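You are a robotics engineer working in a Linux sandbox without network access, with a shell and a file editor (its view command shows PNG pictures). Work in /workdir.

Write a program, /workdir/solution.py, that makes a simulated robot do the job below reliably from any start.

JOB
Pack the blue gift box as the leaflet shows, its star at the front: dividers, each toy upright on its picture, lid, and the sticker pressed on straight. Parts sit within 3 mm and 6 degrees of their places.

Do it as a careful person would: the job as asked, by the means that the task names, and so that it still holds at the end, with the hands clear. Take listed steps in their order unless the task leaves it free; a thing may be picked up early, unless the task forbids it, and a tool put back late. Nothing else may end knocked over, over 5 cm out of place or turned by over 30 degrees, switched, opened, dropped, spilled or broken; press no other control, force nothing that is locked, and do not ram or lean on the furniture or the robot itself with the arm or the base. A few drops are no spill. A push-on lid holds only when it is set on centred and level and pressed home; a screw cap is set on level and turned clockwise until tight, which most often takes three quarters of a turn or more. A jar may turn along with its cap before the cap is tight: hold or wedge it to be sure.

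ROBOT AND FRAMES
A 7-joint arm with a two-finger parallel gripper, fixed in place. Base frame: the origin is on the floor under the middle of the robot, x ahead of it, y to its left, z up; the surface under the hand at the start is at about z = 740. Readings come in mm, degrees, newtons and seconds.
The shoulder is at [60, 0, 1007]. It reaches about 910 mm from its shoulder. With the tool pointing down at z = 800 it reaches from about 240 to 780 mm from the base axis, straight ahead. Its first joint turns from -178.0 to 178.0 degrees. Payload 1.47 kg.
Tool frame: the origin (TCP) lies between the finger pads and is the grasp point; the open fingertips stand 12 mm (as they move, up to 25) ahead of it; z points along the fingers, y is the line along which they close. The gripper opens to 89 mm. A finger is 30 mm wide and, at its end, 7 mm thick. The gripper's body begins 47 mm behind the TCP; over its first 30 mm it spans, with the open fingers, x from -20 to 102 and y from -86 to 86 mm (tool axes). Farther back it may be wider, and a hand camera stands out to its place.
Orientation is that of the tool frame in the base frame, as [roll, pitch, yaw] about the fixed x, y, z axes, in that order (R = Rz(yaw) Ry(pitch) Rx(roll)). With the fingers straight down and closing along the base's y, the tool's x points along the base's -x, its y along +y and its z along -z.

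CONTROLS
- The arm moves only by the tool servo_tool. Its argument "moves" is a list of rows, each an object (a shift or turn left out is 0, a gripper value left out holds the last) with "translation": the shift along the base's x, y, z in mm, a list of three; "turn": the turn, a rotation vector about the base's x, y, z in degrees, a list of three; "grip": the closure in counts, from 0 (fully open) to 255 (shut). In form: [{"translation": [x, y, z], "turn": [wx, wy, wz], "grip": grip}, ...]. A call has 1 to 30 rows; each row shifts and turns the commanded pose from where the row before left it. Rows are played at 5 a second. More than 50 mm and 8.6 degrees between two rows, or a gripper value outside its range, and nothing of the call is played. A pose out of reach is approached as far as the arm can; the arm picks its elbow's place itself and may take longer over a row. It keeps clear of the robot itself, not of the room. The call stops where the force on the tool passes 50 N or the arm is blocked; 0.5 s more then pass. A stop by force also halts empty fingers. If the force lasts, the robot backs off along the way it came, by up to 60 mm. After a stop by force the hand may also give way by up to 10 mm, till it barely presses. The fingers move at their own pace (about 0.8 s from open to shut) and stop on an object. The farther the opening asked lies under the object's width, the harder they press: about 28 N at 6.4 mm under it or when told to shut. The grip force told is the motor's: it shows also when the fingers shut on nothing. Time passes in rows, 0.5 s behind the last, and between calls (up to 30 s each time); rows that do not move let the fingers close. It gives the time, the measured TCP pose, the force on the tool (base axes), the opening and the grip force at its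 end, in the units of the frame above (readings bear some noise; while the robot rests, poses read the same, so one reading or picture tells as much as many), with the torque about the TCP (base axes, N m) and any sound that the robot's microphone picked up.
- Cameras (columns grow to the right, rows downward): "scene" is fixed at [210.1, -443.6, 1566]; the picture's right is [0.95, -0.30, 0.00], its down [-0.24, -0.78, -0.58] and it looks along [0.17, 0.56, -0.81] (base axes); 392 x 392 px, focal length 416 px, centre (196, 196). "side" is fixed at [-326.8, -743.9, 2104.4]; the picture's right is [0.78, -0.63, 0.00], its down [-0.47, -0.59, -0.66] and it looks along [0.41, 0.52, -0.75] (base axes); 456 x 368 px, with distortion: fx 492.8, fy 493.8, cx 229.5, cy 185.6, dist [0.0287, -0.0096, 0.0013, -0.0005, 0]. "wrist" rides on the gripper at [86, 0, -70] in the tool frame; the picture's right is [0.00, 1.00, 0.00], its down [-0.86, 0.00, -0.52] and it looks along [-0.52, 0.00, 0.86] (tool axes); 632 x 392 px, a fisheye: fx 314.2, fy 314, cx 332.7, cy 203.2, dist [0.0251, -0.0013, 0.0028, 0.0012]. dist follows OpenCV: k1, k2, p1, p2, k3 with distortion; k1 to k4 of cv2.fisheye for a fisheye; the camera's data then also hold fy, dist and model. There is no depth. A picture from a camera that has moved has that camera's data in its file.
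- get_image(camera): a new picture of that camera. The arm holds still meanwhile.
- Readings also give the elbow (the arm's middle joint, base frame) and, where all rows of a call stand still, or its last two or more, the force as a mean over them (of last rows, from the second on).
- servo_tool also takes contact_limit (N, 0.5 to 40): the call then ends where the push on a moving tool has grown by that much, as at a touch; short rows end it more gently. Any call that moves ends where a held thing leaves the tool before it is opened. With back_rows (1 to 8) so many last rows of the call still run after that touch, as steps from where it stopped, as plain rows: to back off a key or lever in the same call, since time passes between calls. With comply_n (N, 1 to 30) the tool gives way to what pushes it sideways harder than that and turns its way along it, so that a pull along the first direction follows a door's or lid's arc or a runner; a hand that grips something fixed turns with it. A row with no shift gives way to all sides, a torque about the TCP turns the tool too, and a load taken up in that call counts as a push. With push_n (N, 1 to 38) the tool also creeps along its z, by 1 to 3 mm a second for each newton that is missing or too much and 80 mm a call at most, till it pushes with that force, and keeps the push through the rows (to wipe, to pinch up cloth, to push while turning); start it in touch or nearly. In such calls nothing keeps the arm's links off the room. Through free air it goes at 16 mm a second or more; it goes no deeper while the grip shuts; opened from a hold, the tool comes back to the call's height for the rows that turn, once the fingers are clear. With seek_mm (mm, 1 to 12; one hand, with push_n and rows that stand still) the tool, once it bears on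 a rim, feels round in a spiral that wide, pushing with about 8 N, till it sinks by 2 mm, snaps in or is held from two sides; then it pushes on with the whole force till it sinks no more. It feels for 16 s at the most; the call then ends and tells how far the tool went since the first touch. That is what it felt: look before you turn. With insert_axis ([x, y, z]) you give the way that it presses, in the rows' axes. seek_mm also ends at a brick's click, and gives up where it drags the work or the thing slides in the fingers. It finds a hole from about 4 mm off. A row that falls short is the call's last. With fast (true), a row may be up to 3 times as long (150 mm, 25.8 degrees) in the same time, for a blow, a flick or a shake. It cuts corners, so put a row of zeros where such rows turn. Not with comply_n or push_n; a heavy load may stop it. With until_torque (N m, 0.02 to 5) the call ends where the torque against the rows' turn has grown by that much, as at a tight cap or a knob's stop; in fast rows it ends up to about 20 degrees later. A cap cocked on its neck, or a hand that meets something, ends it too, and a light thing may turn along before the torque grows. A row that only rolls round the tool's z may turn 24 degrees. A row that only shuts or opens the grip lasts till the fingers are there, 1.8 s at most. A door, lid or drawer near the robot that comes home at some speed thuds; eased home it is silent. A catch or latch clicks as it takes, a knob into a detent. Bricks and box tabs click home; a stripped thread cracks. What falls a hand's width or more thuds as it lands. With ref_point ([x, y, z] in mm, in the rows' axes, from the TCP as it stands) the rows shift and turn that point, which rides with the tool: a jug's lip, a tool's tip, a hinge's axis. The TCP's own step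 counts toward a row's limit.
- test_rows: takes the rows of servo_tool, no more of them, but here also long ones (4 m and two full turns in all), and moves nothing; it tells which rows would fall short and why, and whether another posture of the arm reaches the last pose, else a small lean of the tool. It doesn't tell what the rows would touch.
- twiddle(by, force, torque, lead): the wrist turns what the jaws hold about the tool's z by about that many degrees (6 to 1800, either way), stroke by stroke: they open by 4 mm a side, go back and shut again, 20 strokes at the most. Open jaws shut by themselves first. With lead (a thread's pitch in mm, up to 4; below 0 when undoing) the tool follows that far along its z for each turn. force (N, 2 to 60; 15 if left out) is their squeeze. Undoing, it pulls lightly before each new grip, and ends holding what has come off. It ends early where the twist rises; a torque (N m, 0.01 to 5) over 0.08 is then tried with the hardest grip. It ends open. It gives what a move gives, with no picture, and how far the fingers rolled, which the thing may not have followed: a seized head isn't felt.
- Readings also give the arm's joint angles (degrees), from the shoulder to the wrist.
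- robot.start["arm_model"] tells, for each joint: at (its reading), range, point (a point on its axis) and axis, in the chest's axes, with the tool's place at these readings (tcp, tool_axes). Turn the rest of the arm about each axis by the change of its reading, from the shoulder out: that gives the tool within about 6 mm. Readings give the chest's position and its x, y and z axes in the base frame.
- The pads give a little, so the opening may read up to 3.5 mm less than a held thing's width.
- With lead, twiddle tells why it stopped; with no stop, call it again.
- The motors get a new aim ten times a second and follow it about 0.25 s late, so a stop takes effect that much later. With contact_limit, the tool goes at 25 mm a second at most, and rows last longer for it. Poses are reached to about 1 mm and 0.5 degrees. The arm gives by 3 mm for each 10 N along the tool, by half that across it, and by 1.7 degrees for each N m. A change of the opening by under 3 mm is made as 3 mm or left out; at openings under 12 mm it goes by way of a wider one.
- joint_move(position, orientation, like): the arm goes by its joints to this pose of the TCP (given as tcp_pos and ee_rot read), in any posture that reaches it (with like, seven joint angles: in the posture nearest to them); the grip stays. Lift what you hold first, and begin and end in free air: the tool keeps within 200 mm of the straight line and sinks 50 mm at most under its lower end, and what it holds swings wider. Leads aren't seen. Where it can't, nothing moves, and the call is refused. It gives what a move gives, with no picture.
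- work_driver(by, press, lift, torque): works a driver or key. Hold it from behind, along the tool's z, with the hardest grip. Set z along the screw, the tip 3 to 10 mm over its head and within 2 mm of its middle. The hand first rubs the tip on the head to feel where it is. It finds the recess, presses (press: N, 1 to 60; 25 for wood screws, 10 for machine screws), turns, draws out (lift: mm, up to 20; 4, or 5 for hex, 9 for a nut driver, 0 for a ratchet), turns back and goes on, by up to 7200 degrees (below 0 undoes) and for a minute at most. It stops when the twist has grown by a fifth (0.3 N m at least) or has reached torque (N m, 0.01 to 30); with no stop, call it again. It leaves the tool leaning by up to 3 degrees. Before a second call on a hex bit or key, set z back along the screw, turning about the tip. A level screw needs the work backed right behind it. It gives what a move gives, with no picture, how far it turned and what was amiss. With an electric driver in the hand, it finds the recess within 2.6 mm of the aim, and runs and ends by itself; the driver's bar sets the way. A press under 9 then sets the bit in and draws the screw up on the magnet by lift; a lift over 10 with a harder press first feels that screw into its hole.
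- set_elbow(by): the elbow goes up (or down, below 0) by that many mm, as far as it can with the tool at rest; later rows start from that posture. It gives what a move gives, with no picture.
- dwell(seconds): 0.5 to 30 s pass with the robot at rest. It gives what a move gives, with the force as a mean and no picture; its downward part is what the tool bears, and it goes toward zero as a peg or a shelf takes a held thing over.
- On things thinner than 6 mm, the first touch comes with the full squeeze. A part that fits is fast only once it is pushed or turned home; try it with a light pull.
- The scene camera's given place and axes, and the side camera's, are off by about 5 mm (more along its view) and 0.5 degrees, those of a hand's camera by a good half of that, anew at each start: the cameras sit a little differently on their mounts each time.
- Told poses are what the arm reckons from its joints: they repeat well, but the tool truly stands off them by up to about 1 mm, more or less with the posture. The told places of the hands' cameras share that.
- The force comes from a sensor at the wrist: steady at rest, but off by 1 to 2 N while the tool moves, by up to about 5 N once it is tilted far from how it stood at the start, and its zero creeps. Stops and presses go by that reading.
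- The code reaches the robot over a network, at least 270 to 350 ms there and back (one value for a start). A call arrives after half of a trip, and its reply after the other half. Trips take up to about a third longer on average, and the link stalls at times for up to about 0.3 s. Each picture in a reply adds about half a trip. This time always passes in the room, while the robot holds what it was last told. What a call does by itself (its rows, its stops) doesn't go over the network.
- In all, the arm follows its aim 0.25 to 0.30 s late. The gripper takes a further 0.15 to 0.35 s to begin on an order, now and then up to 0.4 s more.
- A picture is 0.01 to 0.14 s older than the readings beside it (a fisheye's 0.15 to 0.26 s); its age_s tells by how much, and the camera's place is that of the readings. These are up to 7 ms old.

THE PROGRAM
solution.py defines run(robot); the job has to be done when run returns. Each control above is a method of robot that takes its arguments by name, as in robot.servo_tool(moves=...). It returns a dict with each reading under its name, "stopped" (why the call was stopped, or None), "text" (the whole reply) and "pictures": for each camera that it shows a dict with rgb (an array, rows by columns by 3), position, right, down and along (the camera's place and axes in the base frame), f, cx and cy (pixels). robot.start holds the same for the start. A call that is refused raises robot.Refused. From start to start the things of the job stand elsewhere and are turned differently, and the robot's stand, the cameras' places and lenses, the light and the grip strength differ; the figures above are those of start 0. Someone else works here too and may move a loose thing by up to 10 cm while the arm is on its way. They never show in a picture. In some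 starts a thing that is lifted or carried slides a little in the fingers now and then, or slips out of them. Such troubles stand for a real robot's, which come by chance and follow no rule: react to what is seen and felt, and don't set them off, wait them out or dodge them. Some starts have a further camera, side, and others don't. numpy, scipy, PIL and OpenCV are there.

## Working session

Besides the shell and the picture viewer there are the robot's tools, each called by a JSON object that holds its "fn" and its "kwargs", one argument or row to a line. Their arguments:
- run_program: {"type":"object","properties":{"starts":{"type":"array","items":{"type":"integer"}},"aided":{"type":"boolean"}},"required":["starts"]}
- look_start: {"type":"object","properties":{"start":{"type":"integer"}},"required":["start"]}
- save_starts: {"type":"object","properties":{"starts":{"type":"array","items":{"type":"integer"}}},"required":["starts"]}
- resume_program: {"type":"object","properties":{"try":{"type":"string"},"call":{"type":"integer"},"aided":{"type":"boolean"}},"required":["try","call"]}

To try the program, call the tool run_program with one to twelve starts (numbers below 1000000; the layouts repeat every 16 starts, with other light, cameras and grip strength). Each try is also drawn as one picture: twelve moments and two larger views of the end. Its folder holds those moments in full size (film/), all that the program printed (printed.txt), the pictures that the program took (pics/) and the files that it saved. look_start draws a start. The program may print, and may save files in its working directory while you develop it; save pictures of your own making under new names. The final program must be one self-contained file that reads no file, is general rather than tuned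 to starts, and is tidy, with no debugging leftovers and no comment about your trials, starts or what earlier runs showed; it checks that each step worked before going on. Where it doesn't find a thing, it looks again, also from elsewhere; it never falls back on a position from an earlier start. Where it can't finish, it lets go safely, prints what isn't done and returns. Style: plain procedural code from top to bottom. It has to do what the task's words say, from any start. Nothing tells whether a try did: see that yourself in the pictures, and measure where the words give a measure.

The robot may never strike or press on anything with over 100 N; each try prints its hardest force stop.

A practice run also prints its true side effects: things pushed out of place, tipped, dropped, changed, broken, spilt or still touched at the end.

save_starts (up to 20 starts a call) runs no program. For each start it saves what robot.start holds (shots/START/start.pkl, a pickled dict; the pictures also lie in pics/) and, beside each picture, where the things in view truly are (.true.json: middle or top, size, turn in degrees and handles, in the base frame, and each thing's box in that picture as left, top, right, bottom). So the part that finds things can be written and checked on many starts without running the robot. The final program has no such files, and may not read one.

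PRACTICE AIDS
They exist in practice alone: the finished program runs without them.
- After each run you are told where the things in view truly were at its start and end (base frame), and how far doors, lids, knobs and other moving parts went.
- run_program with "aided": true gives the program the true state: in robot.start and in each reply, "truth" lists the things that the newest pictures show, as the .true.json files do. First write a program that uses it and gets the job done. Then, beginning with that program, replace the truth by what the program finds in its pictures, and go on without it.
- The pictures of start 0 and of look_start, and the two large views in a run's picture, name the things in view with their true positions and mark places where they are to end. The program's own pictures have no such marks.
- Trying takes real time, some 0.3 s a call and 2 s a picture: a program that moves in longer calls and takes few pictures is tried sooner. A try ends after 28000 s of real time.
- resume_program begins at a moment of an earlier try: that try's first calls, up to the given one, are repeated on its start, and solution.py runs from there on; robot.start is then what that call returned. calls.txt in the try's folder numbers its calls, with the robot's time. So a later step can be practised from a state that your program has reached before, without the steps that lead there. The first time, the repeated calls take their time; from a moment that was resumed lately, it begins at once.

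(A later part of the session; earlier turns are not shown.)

```bash
cd /workdir; cat src/d_move.py src/e_plan.py
```

```text
# ---------------------------------------------------------------- moving

def pointing(yaw, pitch=0.0):
    """Tool axes with the fingers down and the camera looking toward yaw; pitch raises its gaze."""
    return about_z(yaw) @ turn([0, -pitch, 0]) @ np.diag([-1.0, 1.0, -1.0])


def polar(angle, radius, height):
    return np.append(SHOULDER[:2], W['table'] + height) + about_z(angle)[:, 0] * radius


def camera_at(place, height, axes):
    """The tool pose that has the camera at a height straight above a place."""
    return np.append(place[:2], W['table'] + height) - axes @ (CAMERA[0] + W['mount'][:3]), axes


def overhead(place, height, offset, pitch):
    """A tool pose from which the camera gazes at a place; offset is its yaw against the bearing."""
    axes = pointing(bearing(place) + offset, pitch)
    gaze = axes @ CAMERA[1][:, 2]
    return camera_at(place + gaze * (height - 30) / gaze[2], height, axes)


def tips_at(place, axes, width):
    """The tool pose that has the fingertips at a place."""
    return place - tip_reach(width) * axes[:, 2], axes


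def roll(pose):
    """About what the last joint reads at a tool pose."""
    return wrap(bearing(pose[0]) - heading(pose[1][:, 1]) - 90)


def easy_yaw(place, yaw):
    """Of yaw and its opposite, the one that keeps the last joint nearer its middle."""
    return yaw + 180 * (abs(roll((place, pointing(yaw)))) > 90)


def stretch(pose):
    """How far the wrist is from the shoulder at a tool pose."""
    along = pose[1][:, 2]
    flange = pose[0] - 247 * along - SHOULDER
    return np.linalg.norm(flange - 76 * unit(flange - along * (flange @ along)))


def reachable(pose):
    """The pose, drawn in toward the robot as far as the arm needs."""
    while stretch(pose) > 638:
        pose = pose[0] - 3 * about_z(bearing(pose[0]))[:, 0], pose[1]
    return pose


def note(reply, asked=None):
    """Keeps the readings and the pose that the arm is commanded to, and notices a lost load. True where nothing stopped."""
    pose = np.array(reply['tcp_pos'], float), Rotation.from_euler('xyz', reply['ee_rot'], True).as_matrix()
    arrived = asked and not reply['stopped'] and np.less(apart(pose, asked), (2.5, 1.5)).all()
    ARM.update(pose=pose, aim=asked if arrived else pose, width=reply['width'])
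    if LOAD and (ARM['width'] < LOAD['narrowest'] or 'left the tool' in str(reply['stopped'])):
        kind = LOAD['kind']
        W['seen'][kind] = upright(*outward(pose, LOAD['held'][0])[:2], 26)
        W['fallen'].add(kind)
        LOAD.clear()
        raise Trouble(f'the {kind} slipped out of the fingers')
    return not reply['stopped']


def follow(robot, poses, step, **limits):
    """Goes through the poses on straight lines, step mm to a row. True where nothing stopped the tool."""
    rows = []
    for start, end in zip([ARM['aim']] + poses, poses):
        shift = end[0] - start[0]
        spin = Rotation.from_matrix(end[1] @ start[1].T).as_rotvec(degrees=True)
        count = int(max(np.linalg.norm(shift) / step, np.linalg.norm(spin) / 8)) + 1
        rows += [{'translation': (shift / count).tolist(), 'turn': (spin / count).tolist()}] * count
    return all(note(robot.servo_tool(moves=rows[k:k + 30], **limits), poses[-1]) for k in range(0, len(rows), 30))


def move(robot, pose, step=45.0, **limits):
    return follow(robot, [pose], step, **limits)


def lift(robot, height, step=45.0, **limits):
    return move(robot, reachable(raised(ARM['aim'], height)), step, **limits)


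def grip(robot, opening):
    counts = np.interp(opening, [0, 6.1, 10.7, 22.1, 32.8, 44.1, 66.8, 88.8], [255, 240, 224, 192, 160, 128, 64, 0])
    note(robot.servo_tool(moves=[{'grip': round(float(counts))}]), ARM['aim'])


def open_to(robot, opening):
    """Sets the opening of fingers that hold nothing."""
    if not LOAD and abs(ARM['width'] - opening) > 2:
        grip(robot, opening)


def swing(robot, pose):
    """Goes by the joints, on an arc about the robot, and ends with the elbow up."""
    sweep = bearing(pose[0]) - bearing(ARM['pose'][0])
    legs = int(abs(sweep) / 75) + 1
    for leg in range(1, legs + 1):
        back = sweep * (leg / legs - 1)
        radius = np.hypot(*(pose[0] - SHOULDER)[:2]) if leg == legs else 430
        stop = polar(bearing(pose[0]) + back, radius, pose[0][2] - W['table']), about_z(back) @ pose[1]
        like = [bearing(stop[0]), 10, 0, 115, 0, 60, roll(stop)]
        angles = Rotation.from_matrix(stop[1]).as_euler('xyz', degrees=True)
        try:
            clear = note(robot.joint_move(position=stop[0].tolist(), orientation=angles.tolist(),
                                          like=[float(angle) for angle in like]), stop)
        except robot.Refused:
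            clear = move(robot, stop)
        require(clear, 'the arm met something on its way')


def carry(robot, pose):
    """Takes the load straight across, at a calm pace, and turns it the way that the last joint allows."""
    start, level = ARM['aim'], max(ARM['aim'][0][2], pose[0][2])
    spin = bearing(pose[0]) - bearing(start[0]) - roll(pose) + roll(start)
    legs = [(start[0] + share * (pose[0] - start[0]), about_z(spin * (share - 1)) @ pose[1]) for share in (1 / 3, 2 / 3, 1)]
    path = [reachable(raised(stop, level - stop[0][2])) for stop in [start] + legs]
    require(follow(robot, path, 25), 'the arm met something on its way')


def travel(robot, pose):
    """Goes to a pose above the things on the table."""
    distance, angle = apart(ARM['pose'], pose)
    if LOAD and (distance > 40 or angle > 20):
        carry(robot, pose)
    elif distance > 130 or angle > 45:
        level = W['table'] + 190
        if ARM['pose'][0][2] < level - 15:
            lift(robot, level - ARM['pose'][0][2])
        swing(robot, reachable(raised(pose, max(level - pose[0][2], 0))))
    require(move(robot, reachable(pose)), 'the arm met something on its way')
    require(not LOAD or apart(ARM['pose'], reachable(pose))[0] < 15, 'the arm fell short')


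def look(robot):
    return make_view(robot.get_image(camera='wrist')['pictures']['wrist'], ARM['width'])


def look_from(robot, pose):
    travel(robot, pose)
    return look(robot)


# ---------------------------------------------------------------- choosing a hold

def obstacles(kind, near):
    """Points on what stands about a place, apart from the thing of this kind, from its upper outlines down."""
    shapes = {'box': np.vstack([frame_marks(88, 79) + 62 * UP, frame_marks(85, 76) + 62 * UP, frame_marks(82, 73) + 40 * UP]),
              'lid': np.vstack([frame_marks(45, 10) + 44 * UP, grid(range(-91, 92, 13), range(-81, 82, 9), (22,))]),
              'sticker': np.vstack([frame_marks(22, 28), grid(range(-56, 57, 14), range(-3, 108, 11))]),
              'leaflet': np.vstack([grid(range(-230, 231, 20), (0.3 * z - 150,), (z,)) for z in range(50, 301, 50)]),
              **{name: frame_marks(length / 2, 1.5) for name, (length, _, _) in DIVIDERS.items()},
              **{name: toy_rings(name)[0][1:, ::2].reshape(-1, 3) for name in TOYS}}
    rack = grid(range(-48, 49, 12), (-17, -6, 6, 17), (-23,))
    tops = np.vstack([outward(pose, shapes[name]) for name, pose in W['seen'].items() if name != kind]
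                     + [outward(pose, rack) for name, pose in W['home'].items() if name in DIVIDERS])
    distances = np.linalg.norm((tops - near)[:, :2], axis=1)
    points = np.vstack([tops[distances < (45 if drop % 12 else 130 if drop else 400)] - drop * UP for drop in range(0, 60, 3)])
    return points[points[:, 2] > W['table'] + 4]


def clearance(tool, opening, points):
    """How far the hand at a pose stays from the points; below zero where they are in its way."""
    x, y, z = inward(tool, points).T
    tip, half = tip_reach(opening), opening / 2
    parts = ((0, 15, half + 7, tip), (0, 15, half + 11.5, tip - 17), (0, 16, half + 17, tip - 38), (0, 18, half + 28, tip - 48),
             (41, 61, 60 + 0.6 * half, -47), (0, 46, 46, -77))
    gaps = np.array([[abs(x - middle) - long, abs(y) - wide, z - front] for middle, long, wide, front in parts])
    return (np.linalg.norm(np.maximum(gaps, 0), axis=1) + np.minimum(gaps.max(1), 0)).min()


def effort(tool):
    """What speaks against a tool pose in free air: the limits of the arm, and grasps that failed there."""
    strain = max(205 - stretch(tool), stretch(raised(tool, 30)) - 638, 0)
    twist = max(abs(roll(tool)) - 150 + (180 - tilt(tool)) / 1.5, 0)
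    failures = sum(abs(place - tool[0]).max() < 12 and abs(axes - tool[1]).max() < 0.3 for place, axes in W['failed'])
    return 3 * strain + strain ** 2 / 3 + 20 * twist + abs(roll(tool)) / 30 + 80 * failures


def awkwardness(tool, opening, around):
    """What speaks against a tool pose among things."""
    gap = clearance(tool, opening, around)
    return max(12 - gap, 0) ** 2 + 50 * max(1.5 - gap, 0) + effort(tool)


def steep_enough(axes):
    return axes[2, 2] < -0.56 and PITCHES[0] <= -np.degrees(np.arcsin(axes[2, 0])) <= PITCHES[1]


def backed(tool, distance):
    """The tool pose a distance higher up, in the plane between the fingers."""
    return tool[0] + distance * unit(UP - tool[1][:, 1] * tool[1][2, 1]), tool[1]


def tip_height(tool, opening):
    """The height of the fingertips' lowest corner."""
    return outward(tool, grid((-15, 15), (-opening / 2 - 7, opening / 2 + 7), (tip_reach(opening),)))[:, 2].min()


def kept_above(tool, opening, level):
    return backed(tool, max(level - tip_height(tool, opening), 0) / np.sqrt(1 - tool[1][2, 1] ** 2))


def bite(tool, width, points):
    """How far inside the outline of the pads the deepest of these points lies."""
    x, _, z = inward(tool, points).T
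    return np.minimum(15 - abs(x), tip_reach(width) - z).max()


def toy_width(kind, low, high):
    return 2 * np.interp(np.arange(low, high), *np.array(TOYS[kind][0]).T, right=0).max()


def toy_grasp(kind, pose):
    """The grasp of a standing toy, and its opening, that keeps the hand clear of the neighbours and the arm at ease."""
    height = GRIP_HEIGHT.get(kind, 37.5)
    tips, width = pose[0] + (height - 26) * UP, toy_width(kind, height, 52)
    around = obstacles(kind, tips)
    around = around[(around[:, 2] > tips[2] - 15) & (np.linalg.norm(around - tips, axis=1) < 220)]
    around = np.vstack([around, tips - 100 * UP])
    front = heading(W['seen']['box'][1][:, 0])
    options = []
    for yaw, pitch, lean in product(range(0, 360, 15), (0, -7, 7, -14, 14, -21, 21, -28), (0, -6, 6)):
        axes = pointing(front + yaw, pitch) @ turn([lean, 0, 0])
        for spare, aside in product((14, 8), (0, -6, 6) if within_box(tips) and yaw % 90 == 0 else (0,)):
            grasp = tips_at(tips + aside * pointing(front + yaw)[:, 0], axes, width)
            cost = awkwardness(grasp, width + spare, around) + abs(pitch) + 20 * abs(lean) - 5 * spare + 5 * abs(aside)
            options.append(((grasp, width + spare), -cost))
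    return ranked(options)[0][0]


def toy_holds(kind, pose):
    """The ways to take a toy that lies or leans, across its axis or from end to end: (path, opening, toy's pose, cost)."""
    pose = pose[0], about_z(heading(pose[1][:, 2])) @ turn([0, tilt(pose), 0])
    level = toy_foot(kind, pose) + 1
    for height, spin, slant in product((42, 26, 11), range(0, 360, 15), range(-180, 180, 10)):
        axes = pose[1] @ pointing(spin, slant)
        if steep_enough(axes) and (height - 26) * np.cos(np.radians(slant)) > -3:
            width, core = toy_width(kind, height - 12, height + 12), outward(pose, grid((0,), (0,), height - np.r_[20:33:2]))
            stands = PITCHES[0] - 10 < slant < PITCHES[1] + 10
            for depth, spare in product((6, 12), (7, 14)):
                tool = kept_above(tips_at(core[3] + depth * axes[:, 2], axes, width), width + spare, level)
                depth = bite(tool, width, core)
                if depth > 3.5:
                    cost = 100 * (not stands) + max(abs(slant) - 50, 0) / 4 + 15 * (height != 42) - 4 * min(depth, 8) - 3 * spare
                    yield [backed(tool, 45), tool], width + spare, turned(pose, spin * UP), cost + (180 - tilt(tool)) / 4
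    length = TOYS[kind][0][-1][0]
    middle = outward(pose, (0, 0, length / 2 - 26))
    for spin, side, aside in product(range(0, 360, 10), (90, -90), (0, -8, 8)):
        axes = pose[1] @ about_z(spin) @ turn([side, 0, 0])
        if steep_enough(axes):
            tool = kept_above(tips_at(middle + axes @ [aside, 0, 9], axes, length), length + 10, level)
            if bite(tool, length, outward(pose, [(0, 0, length - 26)])) > 4:
                yield [backed(tool, 45), tool], length + 10, pose, 120 + abs(aside) + (180 - tilt(tool)) / 4


def snug_hold(kind, pose, around):
    """A hold, from a random search, for a toy that has little room: (path, opening, toy's pose, clearance)."""
    rings = toy_rings(kind, 6)[0]
    skin = outward(pose, np.linspace(rings[:-1], rings[1:], 15).reshape(-1, 3))

    def rated(values):
        yaw, pitch, lean, aside, depth = values
        axes = pointing(yaw, pitch) @ turn([lean, 0, 0])
        tips = pose[0] + axes @ [aside, 0, depth]
        x, y, z = inward((tips, axes), skin).T
        inside = np.minimum(15 - abs(x), -z)
        if inside.max() < 5 or not steep_enough(axes):
            return (values, None), -1e6
        spanned, gripped, bitten = (y[inside > margin] for margin in (-1, 0, 4))
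        opening = np.ptp(spanned) + 4
        tool = tips_at(tips + axes[:, 1] * (spanned.max() + spanned.min()) / 2, axes, opening)
        gap = min(clearance(tool, opening, around), tip_height(tool, opening) - W['table'])
        skew = np.degrees(np.arcsin(abs(axes[:, 1] @ pose[1][:, 2])))
        cost = (30 * max(np.ptp(gripped) - np.ptp(bitten), 0.3) + 25 * max(14 - np.ptp(gripped), 0) + opening - np.ptp(gripped)
                + min(skew, 90 - skew) ** 2 / 15 + (180 - tilt(tool)) / 4 + 6 * max(4 - gap, 0) ** 2 - 300 * min(gap, 0) + effort(tool))
        return (values, ([nudged(tool, ahead * np.eye(6)[2]) for ahead in (-45, 0, 3.5)], opening, pose, gap)), -cost

    found = [rated(values) for values in np.random.uniform(-1, 1, (3000, 5)) * [180, 45, 30, 30, 25]]
    for keep, rounds, step in ((40, 40, 4), (12, 120, 2), (4, 200, 1)):
        found = ranked(found)[:keep]
        for _ in range(rounds):
            tried = [rated(values + np.random.normal(0, step, 5) * [2.5, 2.5, 1.5, 1, 1]) for (values, _), _ in found]
            found = [ranked(pair)[0] for pair in zip(found, tried)]
    return ranked(found)[0][0][1]


def scoop(edge, along, twist, side, pitch):
    """The path on which the fingers get a divider's edge between them and raise it by twist; and that edge's pose then."""
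    risen = compose(turned(nudged(edge, -36 * np.eye(6)[2]), [twist, 0, 0]), (36 * UP, np.eye(3)))
    axes = risen[1] @ pointing(side, pitch)
    entry = tips_at(outward(edge, (along, 0, 0)) - risen[1] @ [0, 0.13 * twist, 11], axes, 3)
    return [(entry[0] + 35 * risen[1][:, 2], axes), entry, tips_at(outward(risen, (along, 0, -12)), axes, 3)], risen


def divider_holds(kind, pose):
    """The ways to take a divider, by its faces at either edge or across its width: (path, opening, its pose, cost)."""
    for along, side, pitch in product(np.linspace(-1, 1, 7) * (DIVIDERS[kind][0] / 2 - 10), (0, 180), range(-45, 46, 15)):
        cost = abs(along) / 2 + abs(pitch) / 2
        for upper, twist in product((True, False), range(-45, 46, 15)):
            edge = pose if upper else other_edge(pose)
            path, risen = scoop(edge, along, twist, side, pitch)
            opening = 16 + abs(twist) / 4.5
            if steep_enough(path[1][1]) and tilt(risen) <= tilt(edge) + 1 and tip_height(path[1], opening) > W['table'] + 1:
                yield path, opening, risen if upper else other_edge(risen), cost + abs(twist) * (0.5 + abs(along) / 45) + 200 * (not upper)
        for face, twist in product((90, -90), range(-20, 21, 10)):
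            axes = pose[1] @ turn([face + twist, 0, 0]) @ pointing(side, pitch)
            if steep_enough(axes):
                tips = outward(pose, (along, 0, -18)) + (1.5 + 0.32 * abs(twist)) * axes[:, 2]
                tool = kept_above(tips_at(tips, axes, 36), 40, W['table'] - 0.3)
                edges = [outward(pose, grid(along + np.r_[-15:16:3], (0,), (z,))) for z in (0, -36)]
                if min(bite(tool, 36, points) for points in edges) > 0.5:
                    deeper = kept_above(backed(tool, -3.5), 40, W['table'] - 0.3)
                    yield [backed(tool, 30), tool, deeper], 46, pose, cost + 70 + 3 * abs(twist) + abs(pitch)


def best_hold(kind, holds, around):
    """Of the holds, the one that suits hand and arm best: (path, opening, the thing's pose, clearance)."""
    rated = [((path, opening, pose, clearance(path[1], opening, around)), -cost - awkwardness(path[1], opening, around))
             for path, opening, pose, cost in holds]
    require(rated, f'the {kind} lies where the hand cannot take it')
    return ranked(rated)[0][0]
```

```bash
cd /workdir; cat src/e_steps.py
```

```text
# ---------------------------------------------------------------- finding things

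def survey(robot, radius, side):
    """Pictures all round the front of the robot, looking along the arc to one side."""
    open_to(robot, 89)
    angles = sorted(range(-40, 111, 30), reverse=bool(bearing(ARM['pose'][0]) > 35))
    return [look_from(robot, (polar(angle, radius, 315), pointing(angle + 90 * side, -10))) for angle in angles]


def views_about(robot, place, height):
    open_to(robot, 89)
    return [look_from(robot, overhead(place, height, offset, -8)) for offset in (90, 180, -90, 0)]


def outlooks(robot, kind):
    """Ever wider sets of pictures: about the place where a thing was last seen, then of the whole table."""
    yield views_about(robot, W['seen'][kind][0], 320) if kind in W['seen'] else W['survey']
    for radius, side in ((430, -1), (560, 1)):
        W['survey'] = survey(robot, radius, side)
        yield W['survey']


def footprints(kind):
    """The ground that other things cover, where kind is not to be sought."""
    return [(pose, FOOTPRINTS[name]) for name, pose in W['seen'].items() if name in FOOTPRINTS and name != kind
            and not (name in DIVIDERS and within_box(pose[0]))]


def guesses(robot, kind):
    """Places to try for a thing: where it was last seen, then what more and more pictures show."""
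    if kind in W['seen'] and kind not in W['fallen']:
        yield W['seen'][kind]
    elif kind in DIVIDERS and kind in W['home']:
        yield W['home'][kind]
    if kind in ('box', 'sticker'):
        for views in outlooks(robot, kind):
            yield from [pose for pose, _ in seek(views, kind, footprints(kind))[:2]]
    else:
        yield recover(robot, kind)


def locate(robot, kind, stand, opening):
    """Finds a thing and ends with the hand at stand(pose) above it. Gives its pose as seen from there, and the view."""
    for pose in guesses(robot, kind):
        open_to(robot, opening)
        for _ in range(3):
            guess = pose
            view = look_from(robot, stand(guess))
            pose = refit(view, kind, guess)
            if pose is None:
                break
            if np.less_equal(apart(pose, guess), (6, 4)).all():
                W['fallen'].discard(kind)
                return pose, view
    raise Trouble(f'the {kind} was not found')


def study_table(robot):
    """Finds everything. The box is measured from all sides and felt, and with it the camera's mount."""
    W['survey'] = survey(robot, 430, -1)
    for box in guesses(robot, 'box'):
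        views = [look_from(robot, overhead(box[0], *stand)) for stand in
                 ((260, -60, 0), (230, -90, -30), (260, -180, 0), (340, -180, 0), (330, -270, -30), (260, -300, 0))]
        box, agreement = fit_edges(views, box_edges, box, (15, 15, 5, 0, 0, 5, 4, 4, 4, 0.4, 0.4, 0.4), 16)
        W['mount'] = np.zeros(6)
        if agreement > 0.75:
            floor = press(robot, outward(box, (0, 0, 4)), heading(box[1][:, 0]), 4, 80)
            again = refit(look_from(robot, overhead(box[0], 260, -180, 0)), 'box', box)
            require(abs(floor) < 8 and again and apart(again, box)[0] < 10, 'the floor of the box was not felt')
            box, _ = fit_edges(views, box_edges, raised(box, floor), (15, 15, 0, 0, 0, 5, 4, 4, 4, 0.4, 0.4, 0.4), 16)
            W['table'] = box[0][2]
            W['seen']['box'], W['cells'] = read_floor(views + W['survey'], box)
            break
    require('box' in W['seen'], 'the box was not found')
    W['seen']['leaflet'] = nudged(scan(views + W['survey'], 'leaflet', 1)[0][0], 150 * np.eye(6)[1])
    for kind in ['lid', 'sticker', *TOYS, *DIVIDERS]:
        found = [(pose, score - max(np.linalg.norm(pose[0] - box[0]) - 500, 0) / 1000)
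                 for pose, score in seek(W['survey'] + (views if kind in TOYS else []), kind, footprints(kind))]
        if found:
            W['seen'][kind] = W['home'][kind] = ranked(found)[0][0]


def front_kept(box):
    """A new pose of the box, with the front that is nearest to the last one."""
    return box[0], box[1] @ about_z(180 * (box[1][:, 0] @ W['seen']['box'][1][:, 0] < 0))


def keep_box(box):
    """Notes a new pose of the box. What is packed goes along."""
    shift = compose(front_kept(box), inverse(W['seen']['box']))
    packed = {kind: compose(shift, pose) for kind, pose in W['seen'].items() if within_box(pose[0])}
    W['seen'].update(packed, box=front_kept(box))


def find_box(robot):
    keep_box(locate(robot, 'box', lambda box: overhead(box[0], 250, -180, 0), 89)[0])


def box_stayed(view):
    """Notes the box's pose in a view. True where it is about where it was."""
    last = W['seen']['box']
    box = refit(view, 'box', last)
    if box:
        keep_box(box)
    return bool(box) and apart(box, last)[0] < 5


def holds(robot, check, *arguments):
    """Makes a check by touch. Where it fails the box may have been moved, so that is found anew for a second one."""
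    if check(robot, *arguments):
        return True
    find_box(robot)
    return check(robot, *arguments)


def in_box(x, y, z, yaw):
    """A place in the box's frame, turned by yaw or its opposite, whichever suits the arm."""
    box = W['seen']['box']
    front = heading(box[1][:, 0])
    return np.array([x, y, z], float), about_z(easy_yaw(outward(box, (x, y, z)), front + yaw) - front)


# ---------------------------------------------------------------- taking and placing

def from_above(place, grasp):
    """For an upright thing at a place: its pose once the fingers have squared it, and the path to the grasp."""
    across = grasp[1][:, 1]
    along = unit(np.cross(across, UP))
    place = place - across * (across @ (place - grasp[0]))
    return (place, np.array([along, across, np.cross(along, across)]).T), [raised(grasp, 28), grasp]


def seize(robot, kind, pose, path, narrowest):
    """Goes along a path and grips the thing, which then has this pose."""
    opening = ARM['width']
    travel(robot, raised(path[0], 32))
    move(robot, path[0])
    W['failed'].append(path[1])
    if not follow(robot, path[1:], 5, contact_limit=6):
        near = apart(ARM['pose'], path[-1])[0] < 4.5
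        move(robot, raised(ARM['aim'], 1.5) if near else path[0], 10)
        require(near, f'the fingers met something at the {kind}')
    grip(robot, 0)
    require(narrowest < ARM['width'] < opening - 1, f'the fingers missed the {kind}')
    W['failed'].clear()
    LOAD.update(kind=kind, narrowest=narrowest, source=ARM['aim'], held=compose(inverse(ARM['aim']), pose))


def take(robot, kind, pose, path, narrowest):
    seize(robot, kind, pose, path, narrowest)
    lift(robot, 30, 8)
    lift(robot, 52, 20)


def let_go(robot, wider):
    LOAD.clear()
    open_to(robot, ARM['width'] + wider)
    lift(robot, 28, 10)
    lift(robot, 50)


def sink(robot, pose):
    """Lowers the tool to a pose and on until it bears. Gives how far above the pose it stopped."""
    if move(robot, raised(pose, 6), 3, contact_limit=5):
        move(robot, raised(pose, -6), 1.5, contact_limit=5)
    return ARM['pose'][0][2] - pose[0][2]


def free_hand(robot):
    """Sets a load down where it was taken, and leaves the hand above the things. It keeps the sticker."""
    if LOAD.get('kind') == 'sticker':
        lift(robot, 60, 5)
        return
    if LOAD:
        source = LOAD['source']
        lift(robot, max(source[0][2] + 75 - ARM['pose'][0][2], 0), 15)
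        travel(robot, raised(source, 75))
        sink(robot, source)
    let_go(robot, 10)


def goal(place):
    """The tool pose that has the load at a place in the box's frame."""
    return compose(compose(W['seen']['box'], place), inverse(LOAD['held']))


def measure_load(view):
    """Corrects the pose of the load in the tool's frame."""
    if LOAD['kind'] not in TOYS:
        spread = (6, 2, 6, 4, 4, 3) if LOAD['kind'] == 'lid' else (6, 1, 0, 0, 0, 0)
        pose = refit(view, LOAD['kind'], compose(view['tool'], LOAD['held']), spread, 24)
        if pose:
            LOAD['held'] = compose(inverse(view['tool']), pose)


def line_up(robot, place, hover):
    """Hovers above a place in the box's frame, and measures from there the load and, unless that hides it, the box."""
    for _ in range(4):
        before = goal(place)
        view = look_from(robot, raised(before, hover))
        measure_load(view)
        box = W['seen']['box'] if LOAD['kind'] == 'lid' else refit(view, 'box', W['seen']['box'])
        if box is None:
            find_box(robot)
        else:
            keep_box(box)
            if apart(goal(place), before)[0] < 12:
                return
    raise Trouble('the box would not stay in place')


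def press(robot, place, yaw, force, hover):
    """Presses on a place with the shut fingertips, from a height and back. Gives how far above it they stopped."""
    pose = tips_at(place, pointing(easy_yaw(place, yaw)), 0)
    open_to(robot, 0)
    travel(robot, raised(pose, hover))
    if move(robot, raised(pose, 3), 5, contact_limit=force):
        move(robot, raised(pose, -4 - force * 0.35), 1, contact_limit=force)
    height = ARM['pose'][0][2] - pose[0][2]
    lift(robot, hover - height)
    return height


# ---------------------------------------------------------------- dividers

def divider_grasp(pose):
    return tips_at(pose[0] - 16.5 * UP, pointing(easy_yaw(pose[0], heading(pose[1][:, 0])), -12), 3)


def slip_between_walls(robot, place):
    """Dips the divider's near end into the box, leads it to the wall and levels it. True where it is between the walls."""
    corner = np.array([-DIVIDERS[LOAD['kind']][0] / 2, 0, -36])

    def dipped(gap, height, slope):
        axes = turn([0, -slope, 0])
        return goal(compose(place, (corner + [gap, 0, height] - axes @ corner, axes)))

    move(robot, dipped(2.5, 66, 4))
    return follow(robot, [dipped(2.5, 50, 4), dipped(-0.7, 50, 4), dipped(-1.9, 50, 0)], 1.5, contact_limit=5)


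def divider_seated(robot, kind, place):
    """Presses near both ends of a divider's place. True where its top edge is felt there."""
    top = compose(W['seen']['box'], place)
    spots = outward(top, grid((27 - DIVIDERS[kind][0] / 2, DIVIDERS[kind][0] / 2 - 27), (0,)))
    return max(abs(press(robot, spot, heading(top[1][:, 0]), 6, 45)) for spot in spots) < 3


def slide_down(robot, place):
    """Lowers the divider from between the walls into its guides. True where it went down."""
    for aside, slid in ((0, 7), (0, 11), (0.8, 12), (-0.8, 16)):
        view = look(robot)
        measure_load(view)
        if not box_stayed(view):
            break
        aim = goal(nudged(place, np.array([0, aside, 0, 0, 0, 0])))
        move(robot, raised(aim, 43), 3, contact_limit=5)
        height = sink(robot, aim)
        if height < slid:
            return True
        lift(robot, 50 - height, 5)
    return False


def fit_divider(robot, kind):
    pose, _ = locate(robot, kind, lambda guess: raised(divider_grasp(guess), 90), 20)
    W['seen'][kind] = pose
    if abs(pose[0][2] - W['table'] - 41) < 0.5 and not within_box(pose[0]):
        W['home'][kind] = pose
    take(robot, kind, *from_above(pose[0], divider_grasp(pose)), 1.5)
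    x, y, yaw = DIVIDERS[kind][2]
    place = in_box(x, y, 40, yaw)
    for _ in range(3):
        line_up(robot, place, 92)
        if slip_between_walls(robot, place) and slide_down(robot, place):
            W['seen'][kind] = compose(W['seen']['box'], place)
            let_go(robot, 10)
            require(holds(robot, divider_seated, kind, place), f'the {kind} is not down in its guides')
            return
        lift(robot, 40, 10)
    raise Trouble(f'the {kind} would not go in')


# ---------------------------------------------------------------- toys

def find_toy(robot, kind):
    """Looks straight down on a toy. Gives the way from where it stands to its place in the box."""
    def stand(guess):
        tool = camera_at(guess[0], 210, pointing(heading(toy_grasp(kind, guess)[0][1][:, 1]) - 90, -15))
        return tool if stretch(tool) < 638 else camera_at(guess[0], 210, pointing(bearing(guess[0]) + 150, -15))

    pose, view = locate(robot, kind, stand, 60)
    if within_box(pose[0]) and not box_stayed(view):
        find_box(robot)
    W['seen'][kind] = pose
    return outward(W['seen']['box'], (*W['cells'][kind], 30)) - pose[0]


def toy_place(kind):
    """A toy's place in the box. The fingers close along a wall, and in a corner they lean away from the other."""
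    x, y = W['cells'][kind]
    place = in_box(x, y, 30, 0 if 76 - abs(y) > 85 - abs(x) else 90)
    lean = np.clip(toy_width(kind, GRIP_HEIGHT.get(kind, 37.5), 52) / 2 - 10.5, 0, 5) if x and y else 0
    axes = turn([0, -np.sign(x) * lean, 0])
    return place[0] - 26 * UP + 26 * axes[:, 2], axes @ place[1]


def check_toy(robot, kind):
    """Looks at a toy that was let go in its cell. A small miss, in the tool's axes, shifts the aim from then on."""
    W['seen'][kind] = compose(W['seen']['box'], (np.array([*W['cells'][kind], 30]), np.eye(3)))
    tool = pointing(heading(ARM['aim'][1][:, 1]) - 90)
    way = find_toy(robot, kind)
    if np.linalg.norm(way) < 4:
        W['miss'] -= 0.3 * way @ tool
    require(np.linalg.norm(way) < 2.3, f'the {kind} is not on its picture')


def pack_toy(robot, kind):
    if np.linalg.norm(find_toy(robot, kind)) < 2.3:
        return
    grasp, opening = toy_grasp(kind, W['seen'][kind])
    if clearance(grasp, opening, obstacles(kind, grasp[0])) < 1:
        shift_toy(robot, kind, W['seen'][kind])
        raise Trouble(f'the {kind} stood too close to something')
    open_to(robot, opening)
    take(robot, kind, *from_above(W['seen'][kind][0], grasp), 6)
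    LOAD['held'] = LOAD['held'][0] + W['miss'], LOAD['held'][1]
    place = toy_place(kind)
    for _ in range(2):
        line_up(robot, place, 85)
        move(robot, raised(goal(place), 62))
        height = sink(robot, goal(place))
        if height < 16:
            let_go(robot, 8)
            return check_toy(robot, kind)
        lift(robot, 70 - height, 10)
    raise Trouble(f'the {kind} would not go in')


# ---------------------------------------------------------------- lid

def lid_grasp(pose):
    """The grasp across the bow's knot, leaning as far as the arm's reach needs."""
    yaw = easy_yaw(pose[0], heading(pose[1][:, 0]))
    for pitch in range(0, -36, -5):
        grasp = tips_at(outward(pose, (0, 0, 25.5 + 15 * np.sin(np.radians(-pitch)))), pointing(yaw, pitch), 19)
        if stretch(raised(grasp, 30)) < 638:
            break
    return grasp


def lid_seated(robot):
    """Presses on the bow's knot, harder if need be. True where the lid is right down."""
    box = W['seen']['box']
    return any(abs(press(robot, outward(box, (0, 0, 83)), heading(box[1][:, 0]), force, 35)) < 1.5 for force in (20, 36))


def press_lid(robot):
    require(holds(robot, lid_seated), 'the lid is not right down')


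def close_lid(robot):
    if 'lid' in W['fallen']:
        recover(robot, 'lid')
        for kind in W['cells']:
            persist(robot, pack_toy, kind)
    find_box(robot)
    pose, _ = locate(robot, 'lid', lambda guess: raised(lid_grasp(guess), 110), 36)
    W['seen']['lid'] = W['home']['lid'] = pose
    take(robot, 'lid', *from_above(pose[0], lid_grasp(pose)), 12)
    place = in_box(0, 0, 43, 0)
    for aside in ((0, 0), (0, 0), (1, 1), (-1, -1), (1, -1), (-1, 1)):
        line_up(robot, place, 60)
        aim = goal(nudged(place, np.array([*aside, 0, 0, 0, 0])))
        move(robot, raised(aim, 30))
        height = sink(robot, aim)
        if height < 15:
            let_go(robot, 16)
            del W['seen']['lid']
            W['closed'] = True
            return
        lift(robot, 35 - height, 10)
    raise Trouble('the lid would not go on')


# ---------------------------------------------------------------- sticker

def pinch(frame, along, height, lean):
    """A tool pose with the fingertips over a frame's y axis, their faces across it, leaning to point along it."""
    return compose(frame, tips_at(np.array([0, along, height]), turn([lean, 0, 0]) @ pointing(W['flip']), 3))


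def sticker_place(box):
    return compose(front_kept(box), (np.array([53, -47, 65.5]), np.eye(3)))


def over_feeder(sticker):
    """A stand above the sticker, with the hand that way round in which its last joint suits the feeder and the lid."""
    def strain(flip):
        at_feeder, at_lid = (abs(roll((pose[0], pose[1] @ pointing(flip))))
                             for pose in (sticker, sticker_place(W['seen']['box'])))
        return max(at_feeder, at_lid - 30)

    W['flip'] = min((0, 180), key=strain)
    return pinch(sticker, -10, 85, 0)


def peel_sticker(robot):
    """Scoops the overhanging end up on one finger, pinches it and peels the sticker off its feeder."""
    sticker, _ = locate(robot, 'sticker', over_feeder, 32)
    W['seen']['sticker'] = sticker
    open_to(robot, 18)
    move(robot, pinch(sticker, -38, 40, 42))
    require(move(robot, pinch(sticker, -38, -2, 42), 5, contact_limit=8), 'the hand met something at the feeder')
    follow(robot, [pinch(sticker, -15.6, -2, 42), pinch(sticker, -13, 4, 42)], 2)
    grip(robot, 0)
    move(robot, pinch(sticker, -21, 36, 42), 3)
    move(robot, pinch(sticker, -21, 70, 42), 10)
    # At this lean the wrist may roll over; a move by the joints brings its usual posture back.
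    swing(robot, pinch(sticker, -40, 140, 10))
    require(refit(look(robot), 'sticker', sticker, STANDING, 8) is None, 'the sticker stayed on its feeder')
    LOAD.update(kind='sticker', narrowest=-1, held=(42 * UP, np.eye(3)))


def rolling_out(frame):
    """Tool poses that lay the hanging sticker down while its free edge stays in place."""
    slopes = np.radians([(80, 80), (65, 70), (45, 58), (20, 41), (0, 28), (0, -5)])
    return [pinch(frame, 26.8 - 18.7 * np.cos(pair).sum(), 8.5 + 18.7 * np.sin(pair).sum(), 10) for pair in slopes]


def hanging_offset(view):
    """The hanging sticker shows edge-on as a light line. Its end tells how far aside in the fingers the sticker sits."""
    xs = np.arange(8, 36, 0.2)
    spots = outward(view['tool'], grid(xs, np.arange(-7, 7, 0.25), (62,))).reshape(len(xs), -1, 3)
    light = np.log(sample(view['rgb'], project(view, spots)).min(-1) + 10)
    line = (light[:, 6:-6] - np.maximum(light[:, :-12], light[:, 12:])).max(1)
    offset = xs[line >= 0.35 * np.median(line[:30])].max(initial=0) - 25.5
    return offset * (abs(offset) < 7.5)


def roll_out(robot):
    """Rolls the sticker out on the lid, anew where it lies off its place. Gives the frame in which it was laid."""
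    seat = None
    for tolerance in (2.4, 2.6, 2.8, 3.0):
        keep_box(locate(robot, 'box', lambda box: raised(rolling_out(sticker_place(box))[0], 35), 0)[0])
        view = look_from(robot, raised(rolling_out(sticker_place(W['seen']['box']))[0], 6))
        if not box_stayed(view):
            continue
        place = sticker_place(W['seen']['box'])
        seat = seat or (-hanging_offset(view) * pointing(W['flip'])[:, 0], np.eye(3))
        frame = compose(place, seat)
        path = rolling_out(frame)
        follow(robot, [raised(path[0], 5)] + path, 2, contact_limit=3)
        view = look(robot)
        if box_stayed(view) and apart(ARM['pose'], path[-1])[0] < 8:
            laid = refit(view, 'free end', place, (5, 5, 0, 0, 0, 1), 24)
            if not laid or apart(laid, place)[0] < tolerance:
                return frame
            seat = compose(inverse(laid), frame)
        follow(robot, path[-2::-1] + [raised(path[0], 10)], 1)
    raise Trouble('the sticker would not lie on its place')


def lay_sticker(robot):
    """Puts the sticker on the lid. One finger holds it down while the other comes off its glue."""
    if not LOAD:
        peel_sticker(robot)
    frame = roll_out(robot)
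    LOAD.clear()
    grip(robot, 18)
    follow(robot, [pinch(frame, -15, 3, 0), pinch(frame, -16, -8, 0)], 1.5, contact_limit=8)
    let_go(robot, 22)


def find_sticker(robot):
    """Looks down on the closed box. Gives the sticker's pose."""
    box, view = locate(robot, 'box', lambda guess: overhead(sticker_place(guess)[0], 220, -180, -15), 89)
    keep_box(box)
    sticker = refit(view, 'laid', sticker_place(box))
    require(sticker, 'the sticker is not on the lid')
    return sticker


def press_sticker(robot):
    """Presses the sticker on all over, and tries the lid once more."""
    before = find_sticker(robot)
    for spot in outward(before, grid((-7, 7), (20, 7, -7, -20))):
        require(abs(press(robot, spot, heading(before[1][:, 0]), 12, 25)) < 3, 'the sticker was not felt')
    press_lid(robot)
    after = find_sticker(robot)
    require(apart(before, after)[0] < 12, 'the box moved under the fingers')
    return np.less(apart(after, sticker_place(W['seen']['box'])), (3, 6)).all()
```

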